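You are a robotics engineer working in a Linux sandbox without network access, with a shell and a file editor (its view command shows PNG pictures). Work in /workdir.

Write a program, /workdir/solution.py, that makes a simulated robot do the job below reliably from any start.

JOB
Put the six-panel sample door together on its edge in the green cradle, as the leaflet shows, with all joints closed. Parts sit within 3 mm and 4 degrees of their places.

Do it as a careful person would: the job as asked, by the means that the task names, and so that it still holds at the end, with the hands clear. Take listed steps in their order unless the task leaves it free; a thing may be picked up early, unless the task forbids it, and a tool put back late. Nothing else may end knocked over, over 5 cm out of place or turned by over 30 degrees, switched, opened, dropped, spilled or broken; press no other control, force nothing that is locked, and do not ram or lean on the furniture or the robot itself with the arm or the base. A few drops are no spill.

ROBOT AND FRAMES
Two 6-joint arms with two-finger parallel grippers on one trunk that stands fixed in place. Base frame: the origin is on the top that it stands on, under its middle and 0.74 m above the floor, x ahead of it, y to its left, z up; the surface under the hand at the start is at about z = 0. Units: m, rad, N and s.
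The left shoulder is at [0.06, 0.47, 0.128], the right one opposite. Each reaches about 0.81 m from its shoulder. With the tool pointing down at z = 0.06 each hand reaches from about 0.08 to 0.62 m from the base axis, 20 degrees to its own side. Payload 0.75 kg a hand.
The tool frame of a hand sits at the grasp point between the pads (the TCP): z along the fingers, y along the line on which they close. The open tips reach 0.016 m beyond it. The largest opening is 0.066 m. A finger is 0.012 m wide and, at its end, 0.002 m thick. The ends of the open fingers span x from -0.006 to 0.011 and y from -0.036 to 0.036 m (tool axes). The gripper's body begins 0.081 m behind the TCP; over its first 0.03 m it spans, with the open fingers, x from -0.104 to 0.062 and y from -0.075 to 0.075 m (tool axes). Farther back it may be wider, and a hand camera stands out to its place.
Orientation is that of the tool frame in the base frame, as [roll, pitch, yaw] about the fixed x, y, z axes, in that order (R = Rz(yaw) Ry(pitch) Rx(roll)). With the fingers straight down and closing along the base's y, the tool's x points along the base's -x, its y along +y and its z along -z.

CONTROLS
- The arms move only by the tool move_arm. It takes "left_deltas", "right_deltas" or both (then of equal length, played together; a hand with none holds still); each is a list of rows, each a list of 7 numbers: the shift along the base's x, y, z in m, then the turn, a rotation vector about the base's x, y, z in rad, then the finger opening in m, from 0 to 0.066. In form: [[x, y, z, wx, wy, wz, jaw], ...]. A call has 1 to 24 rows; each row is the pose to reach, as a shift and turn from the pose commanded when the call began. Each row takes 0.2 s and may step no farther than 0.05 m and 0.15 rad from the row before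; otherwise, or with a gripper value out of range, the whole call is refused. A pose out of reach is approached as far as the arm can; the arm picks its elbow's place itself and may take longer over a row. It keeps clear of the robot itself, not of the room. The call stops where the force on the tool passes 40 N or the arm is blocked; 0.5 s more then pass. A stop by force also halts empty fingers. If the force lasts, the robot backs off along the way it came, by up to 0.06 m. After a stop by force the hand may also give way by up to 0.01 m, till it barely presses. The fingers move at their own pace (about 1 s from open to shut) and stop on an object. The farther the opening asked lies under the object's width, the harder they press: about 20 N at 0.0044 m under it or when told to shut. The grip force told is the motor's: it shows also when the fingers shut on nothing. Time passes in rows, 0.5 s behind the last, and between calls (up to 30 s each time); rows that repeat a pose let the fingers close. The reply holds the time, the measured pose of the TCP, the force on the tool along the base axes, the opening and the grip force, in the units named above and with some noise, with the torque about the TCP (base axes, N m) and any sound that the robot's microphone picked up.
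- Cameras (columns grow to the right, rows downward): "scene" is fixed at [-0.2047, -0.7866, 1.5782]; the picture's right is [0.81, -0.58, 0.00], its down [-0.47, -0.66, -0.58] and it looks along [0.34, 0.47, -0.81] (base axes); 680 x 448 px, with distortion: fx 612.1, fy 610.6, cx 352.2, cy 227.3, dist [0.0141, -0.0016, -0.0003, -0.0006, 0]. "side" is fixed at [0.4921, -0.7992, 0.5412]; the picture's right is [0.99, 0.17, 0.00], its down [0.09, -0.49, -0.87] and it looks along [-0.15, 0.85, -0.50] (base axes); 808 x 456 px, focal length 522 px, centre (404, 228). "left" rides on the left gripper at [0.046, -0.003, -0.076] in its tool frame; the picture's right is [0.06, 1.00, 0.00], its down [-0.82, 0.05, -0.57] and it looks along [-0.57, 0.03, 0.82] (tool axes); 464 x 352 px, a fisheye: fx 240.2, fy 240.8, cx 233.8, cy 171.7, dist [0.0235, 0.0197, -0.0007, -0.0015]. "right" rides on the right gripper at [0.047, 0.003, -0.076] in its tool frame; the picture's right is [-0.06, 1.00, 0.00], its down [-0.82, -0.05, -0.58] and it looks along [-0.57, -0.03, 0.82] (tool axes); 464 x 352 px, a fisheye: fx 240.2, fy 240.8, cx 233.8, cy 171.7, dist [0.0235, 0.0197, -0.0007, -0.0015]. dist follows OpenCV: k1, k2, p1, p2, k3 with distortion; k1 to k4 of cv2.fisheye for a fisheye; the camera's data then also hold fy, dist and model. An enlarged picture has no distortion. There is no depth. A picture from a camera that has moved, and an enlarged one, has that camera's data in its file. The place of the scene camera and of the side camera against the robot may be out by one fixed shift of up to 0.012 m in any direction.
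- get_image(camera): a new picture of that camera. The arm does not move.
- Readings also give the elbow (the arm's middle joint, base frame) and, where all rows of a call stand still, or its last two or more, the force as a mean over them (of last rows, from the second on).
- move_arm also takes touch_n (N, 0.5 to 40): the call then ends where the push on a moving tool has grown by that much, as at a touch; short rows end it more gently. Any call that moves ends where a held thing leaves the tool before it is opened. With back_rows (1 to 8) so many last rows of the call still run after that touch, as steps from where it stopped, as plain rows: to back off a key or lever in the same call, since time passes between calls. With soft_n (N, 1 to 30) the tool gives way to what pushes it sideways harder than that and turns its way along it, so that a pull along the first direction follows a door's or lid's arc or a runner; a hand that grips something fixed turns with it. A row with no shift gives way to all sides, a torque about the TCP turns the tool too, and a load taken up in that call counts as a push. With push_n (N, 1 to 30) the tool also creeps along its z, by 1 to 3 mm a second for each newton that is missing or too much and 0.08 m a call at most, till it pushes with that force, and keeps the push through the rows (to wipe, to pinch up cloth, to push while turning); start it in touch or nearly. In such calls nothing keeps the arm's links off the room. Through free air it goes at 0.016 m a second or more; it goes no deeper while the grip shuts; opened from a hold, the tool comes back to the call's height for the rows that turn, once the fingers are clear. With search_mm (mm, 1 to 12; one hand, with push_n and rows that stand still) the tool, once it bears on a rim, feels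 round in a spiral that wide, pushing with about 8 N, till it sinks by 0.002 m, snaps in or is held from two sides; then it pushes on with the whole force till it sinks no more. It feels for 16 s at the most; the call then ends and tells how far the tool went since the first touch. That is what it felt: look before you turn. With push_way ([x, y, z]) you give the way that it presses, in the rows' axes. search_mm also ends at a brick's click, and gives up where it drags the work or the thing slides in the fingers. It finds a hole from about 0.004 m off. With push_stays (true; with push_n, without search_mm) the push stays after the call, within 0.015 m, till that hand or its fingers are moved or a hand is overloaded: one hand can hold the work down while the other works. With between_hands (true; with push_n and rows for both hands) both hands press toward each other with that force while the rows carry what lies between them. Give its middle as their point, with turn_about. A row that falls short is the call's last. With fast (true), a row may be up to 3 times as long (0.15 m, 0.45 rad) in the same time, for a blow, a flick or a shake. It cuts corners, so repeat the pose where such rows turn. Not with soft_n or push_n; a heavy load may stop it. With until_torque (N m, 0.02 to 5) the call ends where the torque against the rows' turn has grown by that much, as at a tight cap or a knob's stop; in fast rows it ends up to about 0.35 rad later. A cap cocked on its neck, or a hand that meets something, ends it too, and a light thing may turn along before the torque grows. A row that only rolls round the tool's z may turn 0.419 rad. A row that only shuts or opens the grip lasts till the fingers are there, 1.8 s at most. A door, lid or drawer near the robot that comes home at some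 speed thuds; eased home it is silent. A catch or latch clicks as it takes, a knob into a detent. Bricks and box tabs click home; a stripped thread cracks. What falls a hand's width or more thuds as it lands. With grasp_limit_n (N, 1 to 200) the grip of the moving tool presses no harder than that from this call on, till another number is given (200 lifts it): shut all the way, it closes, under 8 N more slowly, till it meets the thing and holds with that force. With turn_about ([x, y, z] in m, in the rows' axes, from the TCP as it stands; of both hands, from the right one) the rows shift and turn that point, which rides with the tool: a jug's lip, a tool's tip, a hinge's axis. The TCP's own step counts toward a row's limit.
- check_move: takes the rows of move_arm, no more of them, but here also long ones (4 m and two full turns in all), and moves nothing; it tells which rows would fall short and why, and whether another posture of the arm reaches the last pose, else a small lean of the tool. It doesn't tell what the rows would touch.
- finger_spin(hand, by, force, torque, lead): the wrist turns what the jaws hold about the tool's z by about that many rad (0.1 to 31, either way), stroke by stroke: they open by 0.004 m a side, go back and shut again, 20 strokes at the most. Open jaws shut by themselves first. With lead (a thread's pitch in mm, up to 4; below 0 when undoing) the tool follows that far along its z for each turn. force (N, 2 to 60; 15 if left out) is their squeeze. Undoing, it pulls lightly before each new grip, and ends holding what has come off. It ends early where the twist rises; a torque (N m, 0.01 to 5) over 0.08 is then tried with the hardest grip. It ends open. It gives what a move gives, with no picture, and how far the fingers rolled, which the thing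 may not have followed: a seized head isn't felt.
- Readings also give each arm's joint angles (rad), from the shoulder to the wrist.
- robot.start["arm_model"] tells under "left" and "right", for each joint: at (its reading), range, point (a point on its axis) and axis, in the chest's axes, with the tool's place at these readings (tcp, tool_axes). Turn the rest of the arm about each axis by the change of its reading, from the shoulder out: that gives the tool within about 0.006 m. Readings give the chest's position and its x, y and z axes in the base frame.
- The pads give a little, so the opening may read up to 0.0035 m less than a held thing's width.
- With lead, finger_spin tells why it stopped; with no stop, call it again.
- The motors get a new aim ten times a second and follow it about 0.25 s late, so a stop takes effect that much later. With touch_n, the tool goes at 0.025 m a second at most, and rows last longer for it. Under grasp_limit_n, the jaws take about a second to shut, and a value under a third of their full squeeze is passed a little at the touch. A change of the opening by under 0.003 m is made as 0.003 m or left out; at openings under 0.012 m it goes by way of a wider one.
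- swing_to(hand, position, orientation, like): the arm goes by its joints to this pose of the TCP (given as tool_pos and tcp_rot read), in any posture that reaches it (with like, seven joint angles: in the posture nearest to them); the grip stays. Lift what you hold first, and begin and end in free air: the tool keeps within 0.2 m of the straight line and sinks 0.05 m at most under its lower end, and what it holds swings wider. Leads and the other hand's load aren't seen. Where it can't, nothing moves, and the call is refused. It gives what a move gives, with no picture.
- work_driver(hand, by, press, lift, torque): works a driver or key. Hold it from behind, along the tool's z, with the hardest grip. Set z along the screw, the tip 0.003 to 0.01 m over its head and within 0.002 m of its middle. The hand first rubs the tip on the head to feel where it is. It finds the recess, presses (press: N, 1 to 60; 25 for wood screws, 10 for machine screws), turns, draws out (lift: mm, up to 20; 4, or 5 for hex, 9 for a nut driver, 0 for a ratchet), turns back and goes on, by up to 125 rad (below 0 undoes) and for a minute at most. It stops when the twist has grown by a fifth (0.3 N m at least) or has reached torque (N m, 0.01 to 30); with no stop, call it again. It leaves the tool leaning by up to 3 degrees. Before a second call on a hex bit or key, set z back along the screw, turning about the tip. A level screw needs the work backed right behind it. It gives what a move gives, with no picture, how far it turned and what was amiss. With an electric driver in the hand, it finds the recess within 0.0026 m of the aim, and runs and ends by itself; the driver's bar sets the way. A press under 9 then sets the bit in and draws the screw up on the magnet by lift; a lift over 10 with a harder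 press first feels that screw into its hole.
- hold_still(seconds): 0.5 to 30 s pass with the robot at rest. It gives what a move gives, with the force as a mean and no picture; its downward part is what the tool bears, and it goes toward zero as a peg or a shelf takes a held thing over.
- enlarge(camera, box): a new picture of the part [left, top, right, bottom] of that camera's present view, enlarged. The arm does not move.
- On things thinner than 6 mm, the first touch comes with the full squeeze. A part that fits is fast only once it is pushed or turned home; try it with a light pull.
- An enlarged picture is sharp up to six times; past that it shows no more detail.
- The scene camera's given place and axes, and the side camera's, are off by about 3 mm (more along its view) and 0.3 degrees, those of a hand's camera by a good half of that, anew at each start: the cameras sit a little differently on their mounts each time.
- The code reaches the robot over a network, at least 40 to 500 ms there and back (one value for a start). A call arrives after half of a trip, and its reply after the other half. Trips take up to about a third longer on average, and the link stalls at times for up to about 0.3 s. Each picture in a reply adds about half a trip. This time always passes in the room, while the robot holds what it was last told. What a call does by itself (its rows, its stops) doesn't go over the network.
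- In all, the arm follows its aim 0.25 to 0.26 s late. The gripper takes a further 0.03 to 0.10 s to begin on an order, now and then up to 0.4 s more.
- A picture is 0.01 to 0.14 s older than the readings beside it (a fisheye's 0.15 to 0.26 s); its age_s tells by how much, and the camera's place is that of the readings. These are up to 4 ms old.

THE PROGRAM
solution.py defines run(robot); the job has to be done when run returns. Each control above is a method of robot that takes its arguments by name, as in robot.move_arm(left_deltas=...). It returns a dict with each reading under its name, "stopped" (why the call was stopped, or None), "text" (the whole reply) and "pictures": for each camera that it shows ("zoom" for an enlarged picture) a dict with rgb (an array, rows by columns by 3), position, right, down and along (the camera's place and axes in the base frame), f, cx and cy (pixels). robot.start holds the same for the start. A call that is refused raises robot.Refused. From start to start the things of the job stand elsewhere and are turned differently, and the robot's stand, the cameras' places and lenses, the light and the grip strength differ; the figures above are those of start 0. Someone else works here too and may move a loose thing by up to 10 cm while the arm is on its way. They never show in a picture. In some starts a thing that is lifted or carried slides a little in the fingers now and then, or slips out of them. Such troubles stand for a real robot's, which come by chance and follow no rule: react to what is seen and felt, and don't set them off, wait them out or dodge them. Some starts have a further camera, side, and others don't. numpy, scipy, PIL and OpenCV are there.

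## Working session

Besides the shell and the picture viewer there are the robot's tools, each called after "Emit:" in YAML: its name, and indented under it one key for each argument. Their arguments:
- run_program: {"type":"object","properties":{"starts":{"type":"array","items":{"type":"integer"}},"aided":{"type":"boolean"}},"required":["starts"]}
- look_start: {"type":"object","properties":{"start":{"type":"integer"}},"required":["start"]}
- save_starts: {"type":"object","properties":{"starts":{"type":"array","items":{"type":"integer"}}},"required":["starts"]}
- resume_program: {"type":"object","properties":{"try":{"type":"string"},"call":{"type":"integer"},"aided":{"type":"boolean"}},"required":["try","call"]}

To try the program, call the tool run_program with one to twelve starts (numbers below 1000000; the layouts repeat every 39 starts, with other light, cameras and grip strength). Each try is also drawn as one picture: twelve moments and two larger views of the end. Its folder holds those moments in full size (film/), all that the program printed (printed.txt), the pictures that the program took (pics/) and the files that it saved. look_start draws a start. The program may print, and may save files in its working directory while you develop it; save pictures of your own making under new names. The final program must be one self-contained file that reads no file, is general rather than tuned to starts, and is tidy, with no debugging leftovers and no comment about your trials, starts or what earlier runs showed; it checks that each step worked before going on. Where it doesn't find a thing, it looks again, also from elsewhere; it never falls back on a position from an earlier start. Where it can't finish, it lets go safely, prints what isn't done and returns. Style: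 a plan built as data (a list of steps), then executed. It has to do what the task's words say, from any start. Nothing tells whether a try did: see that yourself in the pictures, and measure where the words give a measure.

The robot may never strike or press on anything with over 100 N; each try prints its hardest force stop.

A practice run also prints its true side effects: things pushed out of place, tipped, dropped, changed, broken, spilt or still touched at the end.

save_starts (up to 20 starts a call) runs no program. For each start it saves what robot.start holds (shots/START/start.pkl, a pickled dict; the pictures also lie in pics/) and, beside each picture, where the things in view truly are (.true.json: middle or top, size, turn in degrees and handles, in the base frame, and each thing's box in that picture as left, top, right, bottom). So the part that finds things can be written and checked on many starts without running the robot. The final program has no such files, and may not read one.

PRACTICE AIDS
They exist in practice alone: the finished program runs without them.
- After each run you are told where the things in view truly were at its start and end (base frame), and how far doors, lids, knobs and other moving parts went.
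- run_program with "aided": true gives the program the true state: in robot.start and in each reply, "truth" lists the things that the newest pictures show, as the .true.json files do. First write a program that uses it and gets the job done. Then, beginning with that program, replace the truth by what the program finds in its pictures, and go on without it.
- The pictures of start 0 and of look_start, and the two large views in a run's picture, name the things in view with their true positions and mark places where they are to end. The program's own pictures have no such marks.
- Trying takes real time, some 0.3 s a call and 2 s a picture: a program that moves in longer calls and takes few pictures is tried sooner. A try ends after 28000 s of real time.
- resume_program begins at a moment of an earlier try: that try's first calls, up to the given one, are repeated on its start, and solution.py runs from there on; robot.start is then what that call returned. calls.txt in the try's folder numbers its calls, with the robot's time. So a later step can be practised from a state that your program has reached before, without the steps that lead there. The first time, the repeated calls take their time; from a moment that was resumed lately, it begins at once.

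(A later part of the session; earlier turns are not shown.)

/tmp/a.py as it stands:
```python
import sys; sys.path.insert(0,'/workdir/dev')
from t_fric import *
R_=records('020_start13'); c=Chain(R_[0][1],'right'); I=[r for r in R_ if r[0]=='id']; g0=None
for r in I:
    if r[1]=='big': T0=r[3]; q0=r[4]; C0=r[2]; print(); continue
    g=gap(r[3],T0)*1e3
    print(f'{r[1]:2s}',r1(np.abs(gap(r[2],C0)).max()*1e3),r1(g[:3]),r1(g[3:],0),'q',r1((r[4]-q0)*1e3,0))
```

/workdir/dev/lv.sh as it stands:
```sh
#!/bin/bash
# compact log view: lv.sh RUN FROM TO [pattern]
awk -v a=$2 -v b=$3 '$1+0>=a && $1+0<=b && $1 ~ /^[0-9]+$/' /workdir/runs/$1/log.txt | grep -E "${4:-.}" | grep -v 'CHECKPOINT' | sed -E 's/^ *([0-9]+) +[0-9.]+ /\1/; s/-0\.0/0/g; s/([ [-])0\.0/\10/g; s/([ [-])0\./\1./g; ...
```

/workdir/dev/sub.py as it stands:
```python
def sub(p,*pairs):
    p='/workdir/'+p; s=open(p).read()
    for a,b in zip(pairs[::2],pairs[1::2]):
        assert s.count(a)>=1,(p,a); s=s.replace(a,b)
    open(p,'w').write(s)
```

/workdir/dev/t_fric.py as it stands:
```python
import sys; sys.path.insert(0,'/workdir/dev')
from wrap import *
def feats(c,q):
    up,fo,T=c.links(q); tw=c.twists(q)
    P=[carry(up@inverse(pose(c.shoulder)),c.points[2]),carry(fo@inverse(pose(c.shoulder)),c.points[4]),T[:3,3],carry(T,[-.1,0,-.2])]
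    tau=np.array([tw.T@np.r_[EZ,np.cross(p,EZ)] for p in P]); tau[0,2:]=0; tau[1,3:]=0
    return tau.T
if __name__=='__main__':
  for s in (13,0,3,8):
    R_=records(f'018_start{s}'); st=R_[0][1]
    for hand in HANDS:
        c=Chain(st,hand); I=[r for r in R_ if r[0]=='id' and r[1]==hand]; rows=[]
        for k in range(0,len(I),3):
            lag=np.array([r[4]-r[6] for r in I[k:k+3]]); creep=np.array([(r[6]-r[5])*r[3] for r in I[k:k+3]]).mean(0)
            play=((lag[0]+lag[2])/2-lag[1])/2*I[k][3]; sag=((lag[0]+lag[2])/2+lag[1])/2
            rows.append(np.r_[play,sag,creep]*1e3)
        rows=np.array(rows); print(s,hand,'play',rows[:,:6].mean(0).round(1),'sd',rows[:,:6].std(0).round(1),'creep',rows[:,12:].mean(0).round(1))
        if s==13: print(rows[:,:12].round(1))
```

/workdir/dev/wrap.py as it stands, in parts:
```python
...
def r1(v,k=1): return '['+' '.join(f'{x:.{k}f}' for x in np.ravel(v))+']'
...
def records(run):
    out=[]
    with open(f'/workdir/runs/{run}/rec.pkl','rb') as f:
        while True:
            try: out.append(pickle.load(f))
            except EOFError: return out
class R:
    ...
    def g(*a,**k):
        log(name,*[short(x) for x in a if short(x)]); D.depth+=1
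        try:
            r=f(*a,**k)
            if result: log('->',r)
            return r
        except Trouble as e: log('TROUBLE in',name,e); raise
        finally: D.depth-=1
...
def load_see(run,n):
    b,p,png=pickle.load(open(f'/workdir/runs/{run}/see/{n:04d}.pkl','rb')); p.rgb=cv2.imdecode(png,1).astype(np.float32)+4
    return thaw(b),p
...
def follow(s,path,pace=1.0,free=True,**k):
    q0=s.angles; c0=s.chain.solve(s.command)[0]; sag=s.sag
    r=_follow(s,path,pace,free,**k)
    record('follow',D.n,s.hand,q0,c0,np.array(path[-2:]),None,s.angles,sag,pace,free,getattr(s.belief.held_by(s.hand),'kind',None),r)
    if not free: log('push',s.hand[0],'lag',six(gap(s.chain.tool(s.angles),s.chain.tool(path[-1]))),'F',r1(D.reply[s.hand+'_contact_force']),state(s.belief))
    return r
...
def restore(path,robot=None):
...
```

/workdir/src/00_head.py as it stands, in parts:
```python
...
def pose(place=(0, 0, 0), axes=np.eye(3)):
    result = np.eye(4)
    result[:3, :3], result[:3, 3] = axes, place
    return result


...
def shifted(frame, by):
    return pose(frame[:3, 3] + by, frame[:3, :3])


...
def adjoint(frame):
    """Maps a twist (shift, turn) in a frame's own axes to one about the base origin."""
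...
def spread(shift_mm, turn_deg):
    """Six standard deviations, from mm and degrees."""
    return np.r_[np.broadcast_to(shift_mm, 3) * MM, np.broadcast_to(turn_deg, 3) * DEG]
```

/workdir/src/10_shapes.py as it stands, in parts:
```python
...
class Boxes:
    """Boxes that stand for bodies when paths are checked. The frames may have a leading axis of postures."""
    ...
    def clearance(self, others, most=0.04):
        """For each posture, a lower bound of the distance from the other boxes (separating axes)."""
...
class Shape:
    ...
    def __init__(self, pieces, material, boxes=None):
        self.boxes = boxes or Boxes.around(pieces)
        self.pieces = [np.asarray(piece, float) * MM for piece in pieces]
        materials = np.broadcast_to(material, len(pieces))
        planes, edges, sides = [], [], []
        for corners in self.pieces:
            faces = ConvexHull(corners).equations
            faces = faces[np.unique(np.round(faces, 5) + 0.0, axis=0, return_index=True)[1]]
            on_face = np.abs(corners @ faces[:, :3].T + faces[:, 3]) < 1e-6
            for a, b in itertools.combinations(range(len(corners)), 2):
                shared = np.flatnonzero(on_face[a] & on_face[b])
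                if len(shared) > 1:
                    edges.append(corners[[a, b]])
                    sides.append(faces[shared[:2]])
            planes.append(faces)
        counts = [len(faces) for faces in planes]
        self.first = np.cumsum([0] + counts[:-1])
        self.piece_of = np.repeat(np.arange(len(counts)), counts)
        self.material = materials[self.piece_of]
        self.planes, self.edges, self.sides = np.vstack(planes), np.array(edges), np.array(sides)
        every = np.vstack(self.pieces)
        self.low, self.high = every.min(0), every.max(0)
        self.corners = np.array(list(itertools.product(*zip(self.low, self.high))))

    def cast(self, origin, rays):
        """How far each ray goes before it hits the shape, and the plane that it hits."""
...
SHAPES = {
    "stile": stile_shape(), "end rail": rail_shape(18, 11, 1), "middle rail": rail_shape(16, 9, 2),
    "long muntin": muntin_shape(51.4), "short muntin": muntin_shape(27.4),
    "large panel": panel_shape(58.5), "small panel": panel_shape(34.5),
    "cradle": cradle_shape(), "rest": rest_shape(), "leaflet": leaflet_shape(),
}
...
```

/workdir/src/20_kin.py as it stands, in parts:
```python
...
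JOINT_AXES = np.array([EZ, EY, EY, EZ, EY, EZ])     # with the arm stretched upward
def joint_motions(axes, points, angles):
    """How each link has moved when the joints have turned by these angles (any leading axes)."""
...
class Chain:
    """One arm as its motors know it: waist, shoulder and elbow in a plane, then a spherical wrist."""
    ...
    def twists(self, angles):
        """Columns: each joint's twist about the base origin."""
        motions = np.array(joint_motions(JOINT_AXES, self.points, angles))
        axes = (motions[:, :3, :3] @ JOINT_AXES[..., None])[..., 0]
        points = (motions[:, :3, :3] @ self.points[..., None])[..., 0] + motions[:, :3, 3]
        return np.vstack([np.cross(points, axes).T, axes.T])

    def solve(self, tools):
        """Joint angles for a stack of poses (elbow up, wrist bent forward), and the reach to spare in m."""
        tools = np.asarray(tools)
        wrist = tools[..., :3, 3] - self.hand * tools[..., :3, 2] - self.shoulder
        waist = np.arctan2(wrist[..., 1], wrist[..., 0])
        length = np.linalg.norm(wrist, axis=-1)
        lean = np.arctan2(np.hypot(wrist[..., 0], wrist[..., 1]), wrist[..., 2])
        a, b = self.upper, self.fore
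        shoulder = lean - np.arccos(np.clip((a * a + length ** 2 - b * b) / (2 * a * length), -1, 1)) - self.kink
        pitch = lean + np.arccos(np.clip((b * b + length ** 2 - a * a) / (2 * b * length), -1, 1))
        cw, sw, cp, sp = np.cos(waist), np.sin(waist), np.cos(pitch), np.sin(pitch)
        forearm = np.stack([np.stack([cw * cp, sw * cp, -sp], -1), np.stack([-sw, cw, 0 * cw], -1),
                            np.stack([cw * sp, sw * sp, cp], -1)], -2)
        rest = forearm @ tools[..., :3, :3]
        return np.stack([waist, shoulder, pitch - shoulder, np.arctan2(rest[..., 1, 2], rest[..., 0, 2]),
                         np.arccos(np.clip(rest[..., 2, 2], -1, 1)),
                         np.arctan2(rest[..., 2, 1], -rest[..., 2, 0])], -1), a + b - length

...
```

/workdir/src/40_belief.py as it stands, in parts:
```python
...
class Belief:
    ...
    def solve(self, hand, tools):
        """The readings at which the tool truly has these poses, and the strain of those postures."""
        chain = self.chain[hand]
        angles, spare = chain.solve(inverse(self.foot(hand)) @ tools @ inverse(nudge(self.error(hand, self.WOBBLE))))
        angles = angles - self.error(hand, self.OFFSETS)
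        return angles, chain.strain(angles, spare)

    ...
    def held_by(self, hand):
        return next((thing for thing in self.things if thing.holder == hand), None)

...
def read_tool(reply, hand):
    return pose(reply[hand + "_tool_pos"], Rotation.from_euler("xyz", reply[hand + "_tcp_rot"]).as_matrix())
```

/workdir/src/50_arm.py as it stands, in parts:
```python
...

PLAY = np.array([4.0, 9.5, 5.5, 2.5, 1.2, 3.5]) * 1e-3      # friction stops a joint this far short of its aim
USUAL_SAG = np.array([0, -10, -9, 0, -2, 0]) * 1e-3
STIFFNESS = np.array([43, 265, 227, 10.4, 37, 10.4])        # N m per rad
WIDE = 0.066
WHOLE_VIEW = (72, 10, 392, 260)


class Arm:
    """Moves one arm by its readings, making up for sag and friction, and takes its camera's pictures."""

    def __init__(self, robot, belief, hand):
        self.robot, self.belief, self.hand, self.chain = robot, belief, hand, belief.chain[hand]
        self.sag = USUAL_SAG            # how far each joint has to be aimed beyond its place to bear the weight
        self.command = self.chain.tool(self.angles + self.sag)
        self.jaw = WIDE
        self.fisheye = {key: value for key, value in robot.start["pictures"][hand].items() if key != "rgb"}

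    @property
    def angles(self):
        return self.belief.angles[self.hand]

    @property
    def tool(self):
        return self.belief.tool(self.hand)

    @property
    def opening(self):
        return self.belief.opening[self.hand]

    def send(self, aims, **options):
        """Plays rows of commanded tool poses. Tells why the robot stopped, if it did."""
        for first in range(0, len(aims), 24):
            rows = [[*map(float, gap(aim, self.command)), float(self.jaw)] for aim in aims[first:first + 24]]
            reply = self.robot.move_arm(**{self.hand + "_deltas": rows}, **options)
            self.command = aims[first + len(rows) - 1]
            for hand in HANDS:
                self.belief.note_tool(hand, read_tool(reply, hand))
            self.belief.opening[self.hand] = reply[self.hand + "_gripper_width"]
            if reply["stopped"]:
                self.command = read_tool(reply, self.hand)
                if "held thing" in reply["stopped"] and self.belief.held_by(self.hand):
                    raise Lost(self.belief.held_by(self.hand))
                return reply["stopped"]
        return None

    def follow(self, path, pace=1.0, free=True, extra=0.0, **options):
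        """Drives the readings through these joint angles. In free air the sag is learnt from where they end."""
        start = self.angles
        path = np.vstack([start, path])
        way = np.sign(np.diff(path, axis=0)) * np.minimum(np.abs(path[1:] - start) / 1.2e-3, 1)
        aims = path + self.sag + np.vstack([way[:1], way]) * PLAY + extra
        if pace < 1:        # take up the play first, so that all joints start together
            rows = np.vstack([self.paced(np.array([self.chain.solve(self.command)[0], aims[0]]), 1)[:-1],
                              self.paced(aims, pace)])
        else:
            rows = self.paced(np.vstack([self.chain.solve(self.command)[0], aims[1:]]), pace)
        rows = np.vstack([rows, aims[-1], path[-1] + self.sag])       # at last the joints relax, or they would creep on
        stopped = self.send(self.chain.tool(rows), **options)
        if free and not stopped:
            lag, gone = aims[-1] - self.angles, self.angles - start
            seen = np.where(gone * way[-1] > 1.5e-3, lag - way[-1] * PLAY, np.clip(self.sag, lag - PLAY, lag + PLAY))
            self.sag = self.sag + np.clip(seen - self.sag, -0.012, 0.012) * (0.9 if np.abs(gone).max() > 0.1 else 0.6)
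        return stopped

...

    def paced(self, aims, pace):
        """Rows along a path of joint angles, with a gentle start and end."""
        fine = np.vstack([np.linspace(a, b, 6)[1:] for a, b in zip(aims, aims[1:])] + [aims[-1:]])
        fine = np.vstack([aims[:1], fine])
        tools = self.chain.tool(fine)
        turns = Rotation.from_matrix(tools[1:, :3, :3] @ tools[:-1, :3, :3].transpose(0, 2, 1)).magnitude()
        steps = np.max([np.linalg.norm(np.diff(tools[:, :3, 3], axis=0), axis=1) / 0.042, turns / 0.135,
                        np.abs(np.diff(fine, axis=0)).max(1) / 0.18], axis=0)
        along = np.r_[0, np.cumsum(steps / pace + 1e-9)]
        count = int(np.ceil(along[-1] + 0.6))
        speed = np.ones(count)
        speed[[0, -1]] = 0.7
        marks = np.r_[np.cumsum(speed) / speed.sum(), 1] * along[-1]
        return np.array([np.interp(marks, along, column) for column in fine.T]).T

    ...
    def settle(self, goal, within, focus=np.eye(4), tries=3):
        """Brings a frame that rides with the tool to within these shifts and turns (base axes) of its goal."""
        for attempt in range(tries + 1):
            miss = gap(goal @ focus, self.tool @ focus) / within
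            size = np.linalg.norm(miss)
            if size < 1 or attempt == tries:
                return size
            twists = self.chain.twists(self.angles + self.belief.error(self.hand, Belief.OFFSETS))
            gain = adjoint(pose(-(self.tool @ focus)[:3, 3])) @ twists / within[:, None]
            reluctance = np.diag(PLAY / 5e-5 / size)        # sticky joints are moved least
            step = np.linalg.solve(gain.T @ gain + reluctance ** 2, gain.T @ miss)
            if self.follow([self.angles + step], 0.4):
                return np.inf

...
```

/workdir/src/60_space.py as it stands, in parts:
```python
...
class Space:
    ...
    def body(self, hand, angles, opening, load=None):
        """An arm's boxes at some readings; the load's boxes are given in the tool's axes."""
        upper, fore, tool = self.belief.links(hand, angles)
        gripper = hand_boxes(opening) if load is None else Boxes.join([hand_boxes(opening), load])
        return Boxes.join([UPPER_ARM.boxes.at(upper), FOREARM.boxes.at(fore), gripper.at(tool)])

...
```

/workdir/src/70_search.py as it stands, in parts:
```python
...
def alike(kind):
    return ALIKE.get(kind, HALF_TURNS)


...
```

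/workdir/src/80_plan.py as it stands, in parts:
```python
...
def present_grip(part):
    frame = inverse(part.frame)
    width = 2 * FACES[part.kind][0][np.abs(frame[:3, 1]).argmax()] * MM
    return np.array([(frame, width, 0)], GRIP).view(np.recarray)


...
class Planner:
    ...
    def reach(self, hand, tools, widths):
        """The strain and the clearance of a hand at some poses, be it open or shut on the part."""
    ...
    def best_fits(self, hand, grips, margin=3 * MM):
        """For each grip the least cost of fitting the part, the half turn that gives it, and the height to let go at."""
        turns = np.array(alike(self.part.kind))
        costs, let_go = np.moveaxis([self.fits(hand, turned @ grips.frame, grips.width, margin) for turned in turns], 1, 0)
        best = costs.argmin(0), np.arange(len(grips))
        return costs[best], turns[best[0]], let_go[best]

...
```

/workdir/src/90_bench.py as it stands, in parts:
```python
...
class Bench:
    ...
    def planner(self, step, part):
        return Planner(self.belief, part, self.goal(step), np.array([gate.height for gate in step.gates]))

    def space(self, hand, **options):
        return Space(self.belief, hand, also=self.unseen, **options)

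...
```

```bash
cd /workdir; python /tmp/a.py | sed 's/-0 /0 /g; s/-0\.0/0/g'
```

```text
z  [0.3] [-0.1 0.0 -0.1] [0 0 0] q [0 0 0 2 0 -2]
z  [0.6] [-0.2 -0.1 -0.2] [0 0 0] q [0 0 2 2 0 -2]
z  [0.9] [-0.2 -0.1 -0.2] [0 0 0] q [0 0 2 2 0 -2]
z  [1.2] [-0.1 0.1 -0.2] [3 -2 3] q [0 0 2 2 -2 -4]
z  [1.5] [-0.2 0.0 -0.3] [3 -2 3] q [0 0 2 2 -2 -4]
z  [1.8] [-0.3 0.0 -0.4] [3 0 3] q [0 -2 4 2 -2 -4]
z  [2.1] [0.1 -0.3 -0.8] [3 -2 3] q [0 -2 5 2 -6 -4]
z  [2.4] [0.2 -0.2 -0.8] [3 -2 3] q [0 -2 5 2 -7 -6]
z  [2.7] [0.1 -0.3 -1.0] [3 -2 3] q [0 -2 5 2 -7 -6]
z  [3.0] [0.0 -0.3 -1.1] [3 -2 3] q [0 -2 7 2 -7 -6]
z  [3.3] [-0.1 0.2 -2.1] [4 -2 2] q [0 -2 9 4 -11 -6]
z  [3.6] [-0.2 0.1 -2.3] [4 -2 2] q [0 -2 11 4 -11 -7]
z  [3.9] [-0.2 0.1 -2.5] [2 -2 3] q [0 -2 11 4 -11 -7]
z  [4.2] [-0.3 0.0 -2.6] [2 -2 3] q [0 -2 11 4 -11 -7]
z  [4.5] [-0.6 -0.6 -3.5] [1 0 3] q [0 -2 14 4 -13 -7]
z  [4.8] [-0.7 -0.6 -3.7] [1 0 3] q [0 -2 16 4 -13 -7]
z  [5.1] [-0.4 -0.2 -4.5] [2 -2 3] q [0 -2 18 4 -16 -9]
z  [5.4] [-0.4 -0.1 -4.6] [2 -2 3] q [0 -2 19 4 -18 -9]
z  [5.7] [-0.4 -0.2 -4.8] [2 -2 3] q [0 -2 19 6 -20 -9]
z  [6.0] [-0.4 -0.2 -4.9] [2 -2 3] q [0 -2 19 6 -20 -9]
z  [6.3] [-0.5 -0.2 -5.7] [5 -2 2] q [0 -2 23 6 -23 -11]
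z  [6.6] [-0.6 -0.3 -5.8] [5 -2 2] q [0 -2 23 6 -23 -11]

x  [0.3] [0.2 0.1 0.2] [0 0 0] q [0 0 -2 0 0 0]
x  [0.6] [0.7 0.4 1.1] [0 0 2] q [0 1 -7 0 5 0]
x  [0.9] [0.8 0.5 1.2] [0 0 2] q [0 1 -9 0 5 0]
x  [1.2] [1.1 0.8 1.2] [0 0 2] q [0 3 -10 0 7 0]
x  [1.5] [1.2 0.9 1.3] [0 0 2] q [0 3 -12 0 7 0]
x  [1.8] [1.4 0.8 1.4] [0 -2 2] q [0 5 -12 0 7 0]
x  [2.1] [1.5 0.9 1.6] [0 -2 2] q [0 5 -12 0 7 0]
x  [2.4] [1.5 0.9 1.3] [0 0 2] q [0 7 -16 0 9 0]
x  [2.7] [1.7 1.0 1.4] [0 0 2] q [0 7 -16 2 10 0]
x  [3.0] [1.9 1.2 1.1] [0 0 2] q [0 8 -17 2 10 0]
x  [3.3] [2.1 1.3 1.3] [0 0 2] q [0 8 -17 2 10 0]
x  [3.6] [2.3 1.5 1.0] [0 0 2] q [0 10 -19 2 10 0]
x  [3.9] [2.5 1.5 1.1] [0 0 2] q [0 10 -19 2 10 0]
x  [4.2] [2.6 1.6 1.2] [0 0 2] q [0 10 -19 2 10 0]
x  [4.5] [2.6 1.6 1.1] [0 0 2] q [0 10 -21 2 10 0]
x  [4.8] [2.8 1.7 1.2] [0 0 2] q [-2 10 -21 2 10 0]
x  [5.1] [3.1 1.6 0.6] [-2 1 4] q [-2 12 -23 2 12 -2]
x  [5.4] [3.5 1.5 0.8] [-2 0 4] q [-2 14 -24 2 12 -2]
x  [5.7] [3.6 1.6 1.0] [0 0 4] q [-2 14 -24 2 14 -2]
x  [6.0] [3.8 1.6 1.1] [0 0 4] q [-2 14 -24 2 14 -2]
x  [6.3] [4.2 1.4 0.8] [-2 1 4] q [-4 15 -26 2 14 -2]
x  [6.6] [4.3 1.5 0.9] [-2 0 4] q [-4 15 -26 2 14 -3]

wy [1.0] [0.2 0.0 0.1] [0 -1 0] q [0 1 0 0 0 0]
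wy [2.0] [0.3 0.1 0.2] [2 -1 -0] q [-2 1 -2 0 0 0]
wy [3.0] [0.5 0.1 0.4] [2 -1 -0] q [-2 1 -2 1 0 0]
wy [4.0] [0.5 0.0 0.6] [2 -1 -0] q [-2 1 -2 1 0 0]
wy [5.0] [0.0 0.0 0.3] [-1 5 0] q [-2 5 -9 1 9 2]
wy [6.0] [0.1 0.2 0.5] [-1 5 0] q [-2 5 -9 1 9 2]
wy [7.0] [0.2 0.2 0.6] [-1 5 0] q [-2 5 -9 3 9 4]
wy [8.0] [0.3 0.2 0.7] [-1 5 0] q [-2 5 -11 3 9 4]
wy [9.0] [0.5 0.2 0.8] [0 5 0] q [-2 5 -11 3 9 4]
wy [10.0] [0.6 0.2 0.9] [0 5 0] q [-2 7 -11 3 9 4]
wy [11.0] [0.7 0.2 0.9] [0 5 0] q [-2 7 -11 3 9 4]
wy [12.0] [0.8 0.2 1.0] [0 5 0] q [-2 7 -12 3 9 4]
wy [13.0] [0.9 0.2 1.1] [0 5 -2] q [-4 7 -12 3 9 4]
wy [14.0] [0.5 0.1 -0.2] [-1 14 0] q [-4 10 -14 7 16 4]
wy [15.0] [0.6 0.3 0.0] [1 14 -0] q [-5 10 -14 8 16 4]
wy [16.0] [0.7 0.3 0.1] [1 14 -0] q [-5 10 -16 8 16 4]
wy [17.0] [0.8 0.3 0.1] [1 14 -2] q [-5 10 -16 8 16 4]
wy [18.0] [0.9 0.3 0.1] [1 14 -2] q [-5 10 -16 8 16 4]
wy [19.0] [1.3 0.4 0.5] [2 14 -2] q [-5 10 -16 8 16 4]
wy [20.0] [0.9 0.2 0.4] [-2 25 3] q [-7 17 -26 14 32 4]
wy [21.0] [1.2 0.1 0.6] [-1 25 2] q [-9 19 -28 14 32 4]
wy [22.0] [1.7 -0.1 0.7] [-1 25 2] q [-9 19 -28 15 32 4]
```

```bash
cd /workdir; cat > dev/t_fric2.py <<'E'
import sys; sys.path.insert(0,'/workdir/dev')
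from t_fric import *
from scipy.optimize import least_squares
data=[]
for s in (13,0,3,8):
    R_=records(f'018_start{s}'); st=R_[0][1]
    for hand in HANDS:
        c=Chain(st,hand); I=[r for r in R_ if r[0]=='id' and r[1]==hand]
        q=np.array([r[6] for r in I]); aim=np.array([r[4] for r in I]); way=np.array([r[3] for r in I]); q1=np.array([r[5] for r in I])
        J=np.array([adjoint(pose(-c.tool(x)[:3,3]))@c.twists(x) for x in q]); Ji=np.linalg.inv(J)
        Rm=Ji@np.diag(spread(.35,.08)**2)@Ji.transpose(0,2,1)+np.eye(6)*.6e-3**2
        q0=c.solve(read_tool(st,hand))[0]
        data.append(dict(s=s,h=hand,c=c,q=q1,aim=aim,way=way,J=J,Ji=Ji,W=np.linalg.inv(np.linalg.cholesky(Rm)),F=np.array([feats(c,x)[:,:3] for x in q]),Rt=c.tool(aim)[:,:3,:3],q0=q0,F0=feats(c,q0)[:,:3],J0=adjoint(pose(-c.tool(q0)[:3,3]))@c.twists(q0),R0=c.tool(q0)[:3,:3]))
def parts(p): return p[:3],p[3:9]*1e-3,p[9],np.r_[1,240,240,p[10],p[11],1]
def model(p,k,D_):
    m,f,mu,K=parts(p); own=p[12+12*k:24+12*k]; d=own[:6]*1e-3
    sag=D_['F']@m/K; dd=np.c_[np.tile(d[:3],(len(sag),1)),D_['Rt']@d[3:]]
    return (D_['Ji']@dd[...,None])[...,0]+sag+D_['way']*(f+mu*np.abs(sag))*(1+own[6:])
def res(p):
    out=[(D_['W']@(D_['aim']-D_['q']-model(p,k,D_))[...,None]).ravel() for k,D_ in enumerate(data)]
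    return np.concatenate(out+[(p[12:].reshape(-1,12)[:,6:]/.15).ravel()])
p=least_squares(res,np.r_[5,5,2,PLAY*1e3,.5,50,90,np.zeros(12*8)],loss='soft_l1').x
print(p[:12])
for k,D_ in enumerate(data):
    e=D_['aim']-D_['q']-model(p,k,D_); ec=(D_['J']@e[...,None])[...,0]/spread(1,1); m,f,mu,K=parts(p); d=p[12+12*k:18+12*k]*1e-3
    lag0=np.array([0,-10,-9,0,-2,0])*1e-3-np.linalg.solve(D_['J0'],np.r_[d[:3],D_['R0']@d[3:]])
    print(D_['s'],D_['h'][0],'sc',r1(p[18+12*k:24+12*k],2),'cart',r1(ec.std(0),2),'start lag-sag',r1((lag0-D_['F0']@m/K)*1e3),'sag',r1(D_['F0']@m/K*1e3))
E
python dev/t_fric2.py; grep -h "held thing" runs/01[23]_start8/log.txt; W=120 dev/lv.sh 012_start8 0 2000 'STEP|held thing|jaw . 0|hand_over|approach' | tail -12;  W=120 dev/lv.sh 013_start8 0 2000 'STEP|held thing|jaw . 0|hand_over|approach' | tail
```

```text
[  5.21   5.65   2.53   4.5    2.16   3.51   0.95   2.06   4.69   0.5   64.51 115.93]
13 l sc [0.07 0.02 -0.02 -0.08 -0.06 0.04] cart [0.50 0.49 0.49 0.11 0.11 0.10] start lag-sag [-0.7 3.0 -0.7 2.0 2.7 -0.7] sag [0.0 -15.6 -10.2 -0.0 0.1 0.0]
13 r sc [0.16 0.07 0.11 -0.11 -0.04 0.10] cart [0.56 0.52 0.54 0.14 0.14 0.16] start lag-sag [0.4 4.2 0.1 -0.3 1.6 -0.2] sag [0.0 -18.5 -10.1 0.0 0.1 -0.0]
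0 l sc [-0.14 0.06 -0.04 -0.02 0.01 -0.10] cart [0.54 0.31 0.65 0.15 0.09 0.09] start lag-sag [-0.3 4.5 -1.6 -1.5 1.5 0.6] sag [0.0 -17.2 -10.2 -0.0 0.1 -0.0]
0 r sc [-0.00 0.07 0.13 -0.05 -0.02 -0.01] cart [0.47 0.41 0.44 0.13 0.10 0.12] start lag-sag [-0.2 1.6 6.0 -0.6 -1.9 0.5] sag [0.0 -21.1 -9.7 0.0 0.1 -0.0]
3 l sc [-0.12 0.11 -0.09 -0.04 0.04 0.03] cart [0.37 0.55 0.56 0.16 0.14 0.11] start lag-sag [0.7 3.6 -0.1 -0.0 0.3 1.0] sag [0.0 -16.2 -10.2 -0.0 0.1 0.0]
3 r sc [-0.04 0.03 -0.04 0.02 -0.20 0.03] cart [0.36 0.39 0.36 0.13 0.08 0.15] start lag-sag [-0.2 2.3 3.5 -1.0 -0.9 0.2] sag [0.0 -16.6 -10.2 0.0 0.1 -0.0]
8 l sc [-0.12 0.07 0.07 -0.13 0.06 -0.04] cart [0.63 0.70 0.87 0.12 0.11 0.15] start lag-sag [0.9 3.4 0.1 -1.2 -0.3 1.4] sag [0.0 -16.6 -10.2 0.0 0.1 0.0]
8 r sc [0.11 0.05 -0.07 -0.05 -0.06 -0.07] cart [0.69 0.85 0.79 0.16 0.14 0.15] start lag-sag [0.8 2.6 2.2 -0.8 -0.1 1.2] sag [0.0 -16.8 -10.2 0.0 0.1 0.0]
 289  392.6  !! left stopped in row 15 (left hand): the held thing left the tool; the commanded pose is now the measured one ['heard: thud'] F [0.3 -0.4 0.4]
 289  392.6  TROUBLE in hand_over the left arm was stopped on its way: stopped in row 15 (left hand): the held thing left the tool; the commanded pose is now the measured one
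door.Trouble: the left arm was stopped on its way: stopped in row 15 (left hand): the held thing left the tool; the commanded pose is now the measured one
70 jaw r 0 -> 19.6 F 26.8
149STEP 1 left end rail
180 jaw l 0 -> 35.5 F 27.0
203STEP 2 left middle rail
215 jaw l 0 -> 31.2 F 26.7
237STEP 3 right middle rail
250 jaw l 0 -> 31.2 F 26.3
274STEP 4 right end rail
286 jaw l 0 -> 35.3 F 26.9
288hand_over end rail cost 4.7 left w36 at [-0 -3 25] z[01 .98 -.18] meet [270 73 199] next w20 at [0 -0 -25] z[.94 00 .
289 !! left stopped in row 15 (left hand): the held thing left the tool; the commanded pose is now the measured one ['he
289 TROUBLE in hand_over the left arm was stopped on its way: stopped in row 15 (left hand): the held thing left the too
31STEP 0 bottom stile
132 jaw l 0 -> 31.5 F 26.7
134hand_over stile cost 5.0 left w32 at [-32 -2 2] z[.16 .99 02] meet [365 63 257] next w20 at [15 0 6] z[-.34 00 -.94]
148 TROUBLE in hand_over a stile is not where it was
```

```bash
cd /workdir; cat > /tmp/e.py <<'E'
import sys; sys.path.insert(0,'/workdir/dev')
from sub import sub
s=open('/workdir/src/50_arm.py').read()
a=s.index('PLAY = np.array'); b=s.index('    @property\n    def angles')
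s=s[:a]+'''WIDE = 0.066
WHOLE_VIEW = (72, 10, 392, 260)


class Softness:
    """How far beyond its place a joint has to be aimed: by its sag to bear the weight, and by its play to move.

    Both follow from the load. A Kalman filter learns an offset of each sag and a factor of each play.
    """
    STIFFNESS = np.array([43, 240, 240, 65, 115, 30])       # N m per rad
    FRICTION = np.array([4.5, 2.2, 3.5, 1.0, 2.1, 4.7]) * 1e-3
    PRIOR = np.r_[np.full(6, 1.5e-3), np.full(6, 0.12)]

    def __init__(self, chain):
        self.chain, self.learnt, self.cov = chain, np.zeros(12), np.diag(self.PRIOR ** 2)

    def at(self, angles, load):
        sag = self.chain.torques(angles, load) / self.STIFFNESS
        return sag + self.learnt[:6], (self.FRICTION + 0.5 * np.abs(sag)) * (1 + self.learnt[6:])

    def travel(self, far):
        kept = np.exp(-far / np.repeat([1.5, 30], 6))
        self.learnt = self.learnt * kept
        self.cov = self.cov * np.outer(kept, kept) + np.diag(self.PRIOR ** 2 * (1 - kept ** 2))

    def learn(self, angles, load, aim, way):
        """Takes in where the joints came to rest that were driven toward an aim in free air."""
        sag, play = self.at(angles, load)
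        driven = np.abs(way) == 1
        twists = adjoint(pose(-self.chain.tool(angles)[:3, 3])) @ self.chain.twists(angles)
        noise = np.linalg.solve(twists, np.diag(spread(0.35, 0.08)))[driven]
        gain, miss = np.c_[np.eye(6), np.diag(way * play)][driven], (aim - angles - sag - way * play)[driven]
        total = gain @ self.cov @ gain.T + noise @ noise.T + np.eye(len(miss)) * 0.7e-3 ** 2
        total *= max(1, miss @ np.linalg.solve(total, miss) / 10)
        kalman = self.cov @ gain.T @ np.linalg.inv(total)
        self.learnt, self.cov = self.learnt + kalman @ miss, self.cov - kalman @ gain @ self.cov


class Arm:
    """Moves one arm by its readings, making up for sag and friction, and takes its camera's pictures."""

    def __init__(self, robot, belief, hand):
        self.robot, self.belief, self.hand, self.chain = robot, belief, hand, belief.chain[hand]
        self.softness = Softness(self.chain)
        self.command = shifted(self.chain.tool(self.angles + self.softness.at(self.angles, 0)[0]), -1.7 * MM * EZ)
        self.jaw = WIDE
        self.fisheye = {key: value for key, value in robot.start["pictures"][hand].items() if key != "rgb"}

    @property
    def load(self):
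        held = self.belief.held_by(self.hand)
        return held.shape.weight if held else 0

'''+s[b:]
a=s.index('    def follow('); b=s.index('    def paced(')
s=s[:a]+'''    def follow(self, path, pace=1.0, free=True, **options):
        """Drives the readings through these joint angles. In free air it learns from where they end."""
        path = np.vstack([self.angles, path])
        self.softness.travel(np.linalg.norm(path[-1] - path[0]))
        sag, play = self.softness.at(path, self.load)
        way = np.sign(np.diff(path, axis=0)) * np.minimum(np.abs(path[1:] - path[0]) / 1e-3, 1)
        aims, relaxed = path + sag + np.vstack([way[:1], way]) * play, self.chain.solve(self.command)[0]
        if pace < 1:        # take up the play first, so that all joints start together
            rows = np.vstack([self.paced(np.array([relaxed, aims[0]]), 1), self.paced(aims, pace)])
        else:
            rows = self.paced(np.vstack([relaxed, aims[1:]]), pace)
        rows = np.vstack([rows, [aims[-1]] * 3, path[-1] + sag[-1]])    # at last the joints relax, or they would creep on
        stopped = self.send(self.chain.tool(rows), **options)
        if free and not stopped:
            self.softness.learn(self.angles, self.load, aims[-1], way[-1])
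        return stopped

'''+s[b:]
open('/workdir/src/50_arm.py','w').write(s)
sub('src/50_arm.py','marks = np.r_[np.cumsum(speed) / speed.sum(), 1] * along[-1]','marks = np.cumsum(speed) / speed.sum() * along[-1]',
 'reluctance = np.diag(PLAY / 5e-5 / size) ','reluctance = np.diag(self.softness.at(self.angles, self.load)[1] / 1e-4 / size) ',
 'self.follow([self.angles + step], 0.4)','self.follow([self.angles + step])')
sub('src/20_kin.py','    def solve(self, tools):','''    def torques(self, angles, load):
        """What the joints have to bear, from the weights (N) at the elbow, the wrist and the tool."""
        motions = joint_motions(JOINT_AXES, self.points, angles[..., None, :] + 1e-6 * np.eye(7, 6))
        weights = (1, self.points[2], 5.2), (2, self.points[4], 5.65), (5, self.home[:3, 3], 2.5 + load)
        energy = sum(weight * motions[link][..., 2, :] @ np.r_[point, 1] for link, point, weight in weights)
        return (energy[..., :6] - energy[..., 6:]) / 1e-6

    def solve(self, tools):''')
sub('src/10_shapes.py','''        self.corners = np.array(list(itertools.product(*zip(self.low, self.high))))
''','''        self.corners = np.array(list(itertools.product(*zip(self.low, self.high))))
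        self.weight = 6700 * sum(ConvexHull(corners).volume for corners in self.pieces)     # N, if it is of wood
''')
sub('dev/wrap.py',"; sag=s.sag\n","; sag=s.softness.learnt\n")
E
python /tmp/e.py; cat > /tmp/a.py <<'E'
import sys; sys.path.insert(0,'/workdir/dev')
from t_fric import *
R_=records('018_start13'); c=Chain(R_[0][1],'right'); q=np.array([.8,.4,1.2,.5,1,.3]); print(c.torques(q,0),feats(c,q)[:,:3]@[5.2,5.65,2.5],{k:round(v.weight,2) for k,v in SHAPES.items()})
E
python /tmp/a.py
```

```text
[ 0.   -4.99 -2.7   0.2  -0.22  0.  ] [ 0.   -4.99 -2.7   0.2  -0.22 -0.  ] {'stile': 1.53, 'end rail': 0.6, 'middle rail': 0.48, 'long muntin': 0.27, 'short muntin': 0.14, 'large panel': 0.67, 'small panel': 0.36, 'cradle': 3.05, 'rest': 1.68, 'leaflet': 75.69}
```

```bash
cd /workdir; W=190 dev/lv.sh 016_start3 531 620 'pick|hand_over|jaw . 0|TROUBLE|slip' | head -30; W=190 dev/lv.sh 016_start0 491 545 | head -60
```

```text
531pick long muntin cost 1.7 left w20 at [0 0 0] z[.17 00 -.98]
542 jaw l 0 -> 19.0 F 20.6
544 see l *longmu:9 dT [.2 0] slip [.1 -.5 -.4 0 .4 -.2] 
544hand_over long muntin cost 11.3 left w20 at [-0 -0 -0] z[.17 00 -.99] meet [243 -2 329] next w20 at [40 0 0] z[-.94 00 .34]
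546 see l leafle:1 *longmu:9 dT [1.0 .2] slip [0 -.1 -.1 0 .2 0] 
549 see r dT [.7 .1] slip [0 -.3 .1 .1 -.1 0] 
552 see r *longmu:9 dT [.4 .1] slip [.2 .2 .1 .3 .1 -.1] 
555 see r *longmu:10 dT [.3 .1] slip [.2 .2 .2 -.1 .1 0] 
556 jaw r 0 -> 19.0 F 20.2
559 see r *longmu:9 dT [.1 0] slip [.9 -.4 -1.3 -.2 .5 0] 
561hand_over long muntin cost 5.9 right w20 at [37 0 -1] z[-.94 00 .33] meet [239 -0 220] next w20 at [-20 0 0] z[-.17 00 -.98]
563 see r dT [.2 .1] slip [-.1 0 .1 -.1 .3 -.2] 
567 see l *longmu:9 dT [.7 .3] slip [-.5 -.1 .1 .1 -.6 0] 
570 see l *longmu:9 dT [1.1 .6] slip [.1 .3 .1 .1 0 .1] 
573 see l *longmu:9 dT [.4 .2] slip [0 .2 .1 0 .2 .1] 
576 jaw l 0 -> 19.2 F 20.2
579 see l *longmu:9 dT [.2 0] slip [-.7 -.5 -.6 -.5 -.4 .2] 
580hand_over long muntin cost 11.2 left w20 at [-19 -1 -1] z[-.16 01 -.99] meet [252 24 194] next w20 at [20 0 -4] z[-.98 00 -.17]
582 see l *longmu:9 dT [.5 .3] slip [-.3 0 .4 .1 -.2 -.1] 
585 see r dT [.7 .1] slip [.4 .2 -.3 -.2 -.1 .1] 
588 see r dT [.4 0] slip [-1.5 -.2 -.6 -.1 .2 .1] 
592 see r dT [.4 .1] slip [.4 0 -.3 .4 -.3 .1] 
595 jaw r 0 -> 19.0 F 20.2
598 see r *longmu:9 dT [.1 0] slip [-1.0 -.5 1.5 .2 .2 .1] 
600hand_over long muntin cost 6.1 right w20 at [21 -0 -5] z[-.99 00 -.17] meet [278 -13 240] next w20 at [-20 0 0] z[-.17 00 -.98]
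602 see r *longmu:9 dT [1.0 .1] slip [-.6 0 1.0 0 .4 0] 
605 see l *longmu:10 dT [.3 .1] slip [1.6 -.4 -1.2 .1 .1 .1] 
608 see l *longmu:10 dT [.6 .1] slip [-.2 0 .1 0 -.1 0] 
611 see l *longmu:9 dT [.2 .1] slip [-.3 -.1 -.1 0 -.4 0] 
613 jaw l 0 -> 19.0 F 19.8
491 see l longmu:4 dT [0 0] 
491 TROUBLE in grasp a long muntin is not where it was
491 TROUBLE in pick a long muntin is not where it was
491relocate long muntin
492 jaw l 66 -> 65.9 F 0
499pick long muntin cost .9 left w20 at [0 0 4] z[.17 00 -.98]
499 grasp left long muntin
500 jaw l 66 -> 65.9 F .1
502 see l dT [.6 .1] 
503 jaw l 32 -> 32.0 F 0
505 see l dT [.2 0] 
506 settle 1 .9 [.5 -.5 3.7 .8 -1.4 0] -> [-.2 -.5 .5 .5 -1.1 0]
507 push l lag [-1.2 -.7 -.5 -.1 .3 .1] F [-2.6 -.4 .2] 
508 see l dT [.3 0] 
510 settle 2 .7 [-.5 -1.5 .6 -.5 -.5 0] -> [-.4 -.6 -.6 -.4 -.3 -.1]
511 jaw l 0 -> 19.1 F 20.8
512 push l lag [-.9 -.2 -2.0 -.1 .3 -.1] F [-.2 .2 -2.9] 
513 see l *longmu:8 dT [0 0] slip [.5 -.1 .5 .2 .3 .1] 
513approach
516 see l *longmu:7 dT [.7 .2] slip [0 0 -.6 .4 .5 -.1] off [-2.3 -.1 119.6 .8 .1 0]
518 see r *longmu:5 dT [.7 .3] slip [0 0 -1.0 0 -1.0 0] off [-1.7 -.3 120.8 .7 1.2 0]
519 see l *longmu:7 dT [.1 .1] slip [0 0 -.1 .1 0 0] off [-1.2 -.2 121.0 .9 1.2 0]
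521 see r *longmu:4 dT [1.2 .1] slip [-.1 -.1 -.9 .1 0 0] off [1.9 -.1 99.4 -.2 0 .3]
522 see l *longmu:8 dT [.7 0] slip [0 -.1 .4 .1 .1 .1] off [2.6 .1 98.7 -.1 -.2 .3]
522stroke [88] aim [0 -4.0]
523settle 1 .9 [0 -2.6 6.7 -.2 .1 .3] -> [1.1 -.6 .2 0 .2 .3]
524push l lag [.6 .5 -2.7 .2 .1 .1] F [2.1 -1.0 -.4] off [-.6 .7 78.3 -.2 .1 .1]
525see r *longmu:6 dT [.1 .1] slip [-.1 .1 -.1 -.2 -1.1 -.4] off [-1.0 .6 78.3 -.5 1.2 .5]
526see l *longmu:9 dT [.7 .1] slip [.3 .1 .6 0 .3 0] off [-1.3 .9 78.0 -.4 1.1 .3]
526stroked [-1.5 .4 79.1 -1.5 1.1 76.9]
526stroke [75, 68] aim [0 0]
529settle 3 .9 [.8 1.5 -1.0 1.1 .4 .3] -> [0 .2 -.9 .5 .5 -.1]
530push l lag [-.7 .3 1.4 -.3 -.2 .1] F [2.5 -2.8 .4] off [-.3 -.7 62.5 .2 -.3 .1]
531see r *longmu:5 dT [.2 0] slip [-.2 -.1 -.1 .2 .3 -.1] off [-.5 -.3 62.5 .3 -.6 .2]
532see l *longmu:9 dT [.2 .1] slip [0 -.2 .2 -.1 .5 .4] off [0 -.2 62.6 .2 -.9 -.3]
532stroked [.2 .1 61.7 .2 -.4 63.6]
533push l lag [.1 1.0 3.3 -.4 -.3 .2] F [0 .5 3.4] off [-.6 -.1 -.9 .3 -.5 .2]
534see r *longmu:7 dT [.3 0] slip [.4 -.1 .2 0 -.3 -.1] off [-.2 -.2 -1.1 .3 -.2 .4]
535see l *longmu:9 dT [.4 .1] slip [.4 0 -.1 0 .1 .2] off [.1 -.4 -1.0 .2 -.3 .1]
535let_go left
536 jaw l 31 -> 31.2 F .1
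537 push l lag [-2.2 -.2 .8 -.1 -.4 0] F [.1 .3 -1.3] off [.1 -.4 -1.0 .2 -.3 .1]
538is_seated long muntin right
539 see r longmu:5 dT [.1 0] off [.3 -.2 -.7 .4 0 .5]
541 see r leafle:4 longmu:4 dT [.8 .3] off [.3 -.2 -.7 .3 0 .5]
543 see r longmu:4 dT [.3 .2] off [.2 -.2 -.7 .4 -.1 .4]
543 -> False
543Traceback (most recent call last):
```

```bash
cd /workdir; cat > /tmp/a.py <<'E'
import sys; sys.path.insert(0,'/workdir/dev')
from wrap import *
job=restore('/workdir/runs/016_start3/ck/8.pkl'); B,p=load_see('016_start3',544); 
part=B.held_by('left'); job.belief=B; job.placed={k:B.things[i] for k,t in job.placed.items() for i in [(t.rows.start-48)//6]}
P=job.planner(PLAN[8],part); g=present_grip(part); print(P.best_fits('left',g,1.5*MM), g.width)
for tu in alike(part.kind):
    for rise in (.118,.054,.04,.02,0):
        print(rise,P.reach('left',shifted(P.goal,rise*EZ)@tu@g.frame,g.width),end=' ')
    print()
T=shifted(P.goal,.054*EZ)@alike(part.kind)[0]@g.frame
for tu in alike(part.kind)[:2]:
  q=B.solve('left',shifted(P.goal,.054*EZ)@tu@g.frame)[0]; body=P.space['left'].body('left',q,.02)
  for t in job.placed.values(): print(t.kind,[round(Boxes(body.frames[:,i:i+1],body.half[i:i+1]).clearance(t.shape.boxes.at(t.frame))[0]*1e3,1) for i in range(len(body.half))])
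E
python /tmp/a.py
```

```text
(array([inf]), array([[[1., 0., 0., 0.],
        [0., 1., 0., 0.],
        [0., 0., 1., 0.],
        [0., 0., 0., 1.]]]), array([inf])) [0.02]
0.118 (array([inf]), array([-1.])) 0.054 (array([0.5]), array([0.02])) 0.04 (array([0.41]), array([0.02])) 0.02 (array([0.31]), array([0.01])) 0 (array([0.24]), array([0.])) 
0.118 (array([inf]), array([-1.])) 0.054 (array([inf]), array([-1.])) 0.04 (array([1.85]), array([0.02])) 0.02 (array([1.29]), array([0.01])) 0 (array([0.94]), array([0.])) 
0.118 (array([inf]), array([-1.])) 0.054 (array([inf]), array([-1.])) 0.04 (array([inf]), array([-1.])) 0.02 (array([inf]), array([-1.])) 0 (array([inf]), array([-1.])) 
0.118 (array([inf]), array([-1.])) 0.054 (array([inf]), array([-1.])) 0.04 (array([inf]), array([-1.])) 0.02 (array([inf]), array([-1.])) 0 (array([inf]), array([-1.])) 
stile [np.float64(40.0), np.float64(40.0), np.float64(40.0), np.float64(40.0), np.float64(40.0), np.float64(40.0), np.float64(40.0), np.float64(40.0), np.float64(40.0), np.float64(40.0), np.float64(40.0), np.float64(40.0), np.float64(40.0), np.float64(40.0), np.float64(40.0), np.float64(40.0), np.float64(40.0), np.float64(40.0), np.float64(40.0), np.float64(40.0)]
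end rail [np.float64(40.0), np.float64(40.0), np.float64(40.0), np.float64(40.0), np.float64(40.0), np.float64(40.0), np.float64(40.0), np.float64(40.0), np.float64(40.0), np.float64(40.0), np.float64(35.6), np.float64(30.6), np.float64(25.6), np.float64(23.0), np.float64(40.0), np.float64(40.0), np.float64(35.6), np.float64(30.6), np.float64(25.6), np.float64(23.0)]
middle rail [np.float64(40.0), np.float64(40.0), np.float64(40.0), np.float64(40.0), np.float64(40.0), np.float64(40.0), np.float64(40.0), np.float64(40.0), np.float64(40.0), np.float64(40.0), np.float64(39.6), np.float64(37.5), np.float64(40.0), np.float64(40.0), np.float64(40.0), np.float64(40.0), np.float64(39.5), np.float64(37.3), np.float64(40.0), np.float64(40.0)]
middle rail [np.float64(40.0), np.float64(40.0), np.float64(40.0), np.float64(40.0), np.float64(40.0), np.float64(40.0), np.float64(40.0), np.float64(40.0), np.float64(40.0), np.float64(40.0), np.float64(40.0), np.float64(40.0), np.float64(40.0), np.float64(40.0), np.float64(40.0), np.float64(40.0), np.float64(40.0), np.float64(40.0), np.float64(40.0), np.float64(40.0)]
end rail [np.float64(40.0), np.float64(40.0), np.float64(40.0), np.float64(40.0), np.float64(40.0), np.float64(40.0), np.float64(40.0), np.float64(40.0), np.float64(40.0), np.float64(40.0), np.float64(40.0), np.float64(40.0), np.float64(40.0), np.float64(40.0), np.float64(40.0), np.float64(40.0), np.float64(40.0), np.float64(40.0), np.float64(40.0), np.float64(40.0)]
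large panel [np.float64(40.0), np.float64(40.0), np.float64(40.0), np.float64(40.0), np.float64(40.0), np.float64(40.0), np.float64(40.0), np.float64(40.0), np.float64(40.0), np.float64(40.0), np.float64(40.0), np.float64(40.0), np.float64(40.0), np.float64(40.0), np.float64(40.0), np.float64(40.0), np.float64(40.0), np.float64(40.0), np.float64(40.0), np.float64(40.0)]
small panel [np.float64(40.0), np.float64(40.0), np.float64(40.0), np.float64(40.0), np.float64(40.0), np.float64(40.0), np.float64(40.0), np.float64(40.0), np.float64(40.0), np.float64(40.0), np.float64(40.0), np.float64(40.0), np.float64(40.0), np.float64(40.0), np.float64(40.0), np.float64(40.0), np.float64(40.0), np.float64(40.0), np.float64(40.0), np.float64(40.0)]
large panel [np.float64(40.0), np.float64(40.0), np.float64(40.0), np.float64(40.0), np.float64(40.0), np.float64(40.0), np.float64(40.0), np.float64(40.0), np.float64(40.0), np.float64(40.0), np.float64(40.0), np.float64(40.0), np.float64(40.0), np.float64(40.0), np.float64(40.0), np.float64(40.0), np.float64(40.0), np.float64(40.0), np.float64(40.0), np.float64(40.0)]
stile [np.float64(40.0), np.float64(40.0), np.float64(40.0), np.float64(40.0), np.float64(40.0), np.float64(40.0), np.float64(40.0), np.float64(40.0), np.float64(40.0), np.float64(40.0), np.float64(40.0), np.float64(40.0), np.float64(40.0), np.float64(40.0), np.float64(40.0), np.float64(40.0), np.float64(40.0), np.float64(40.0), np.float64(40.0), np.float64(40.0)]
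end rail [np.float64(40.0), np.float64(40.0), np.float64(40.0), np.float64(40.0), np.float64(40.0), np.float64(40.0), np.float64(40.0), np.float64(40.0), np.float64(40.0), np.float64(40.0), np.float64(39.7), np.float64(37.1), np.float64(40.0), np.float64(40.0), np.float64(40.0), np.float64(40.0), np.float64(39.6), np.float64(37.1), np.float64(40.0), np.float64(40.0)]
middle rail [np.float64(40.0), np.float64(40.0), np.float64(40.0), np.float64(40.0), np.float64(40.0), np.float64(40.0), np.float64(40.0), np.float64(40.0), np.float64(40.0), np.float64(40.0), np.float64(35.3), np.float64(30.3), np.float64(25.3), np.float64(23.3), np.float64(40.0), np.float64(40.0), np.float64(35.4), np.float64(30.4), np.float64(25.4), np.float64(23.4)]
middle rail [np.float64(40.0), np.float64(40.0), np.float64(40.0), np.float64(40.0), np.float64(40.0), np.float64(40.0), np.float64(40.0), np.float64(40.0), np.float64(40.0), np.float64(40.0), np.float64(40.0), np.float64(40.0), np.float64(40.0), np.float64(40.0), np.float64(40.0), np.float64(40.0), np.float64(40.0), np.float64(40.0), np.float64(40.0), np.float64(40.0)]
end rail [np.float64(40.0), np.float64(40.0), np.float64(40.0), np.float64(40.0), np.float64(40.0), np.float64(40.0), np.float64(40.0), np.float64(40.0), np.float64(40.0), np.float64(40.0), np.float64(40.0), np.float64(40.0), np.float64(40.0), np.float64(40.0), np.float64(40.0), np.float64(40.0), np.float64(40.0), np.float64(40.0), np.float64(40.0), np.float64(40.0)]
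large panel [np.float64(40.0), np.float64(40.0), np.float64(40.0), np.float64(40.0), np.float64(40.0), np.float64(40.0), np.float64(40.0), np.float64(40.0), np.float64(40.0), np.float64(40.0), np.float64(40.0), np.float64(40.0), np.float64(40.0), np.float64(40.0), np.float64(40.0), np.float64(40.0), np.float64(40.0), np.float64(40.0), np.float64(40.0), np.float64(40.0)]
small panel [np.float64(40.0), np.float64(40.0), np.float64(40.0), np.float64(40.0), np.float64(40.0), np.float64(40.0), np.float64(40.0), np.float64(40.0), np.float64(40.0), np.float64(40.0), np.float64(40.0), np.float64(40.0), np.float64(40.0), np.float64(40.0), np.float64(40.0), np.float64(40.0), np.float64(40.0), np.float64(40.0), np.float64(40.0), np.float64(40.0)]
large panel [np.float64(40.0), np.float64(40.0), np.float64(40.0), np.float64(40.0), np.float64(40.0), np.float64(40.0), np.float64(40.0), np.float64(40.0), np.float64(40.0), np.float64(40.0), np.float64(40.0), np.float64(40.0), np.float64(40.0), np.float64(40.0), np.float64(40.0), np.float64(40.0), np.float64(40.0), np.float64(40.0), np.float64(40.0), np.float64(40.0)]
```

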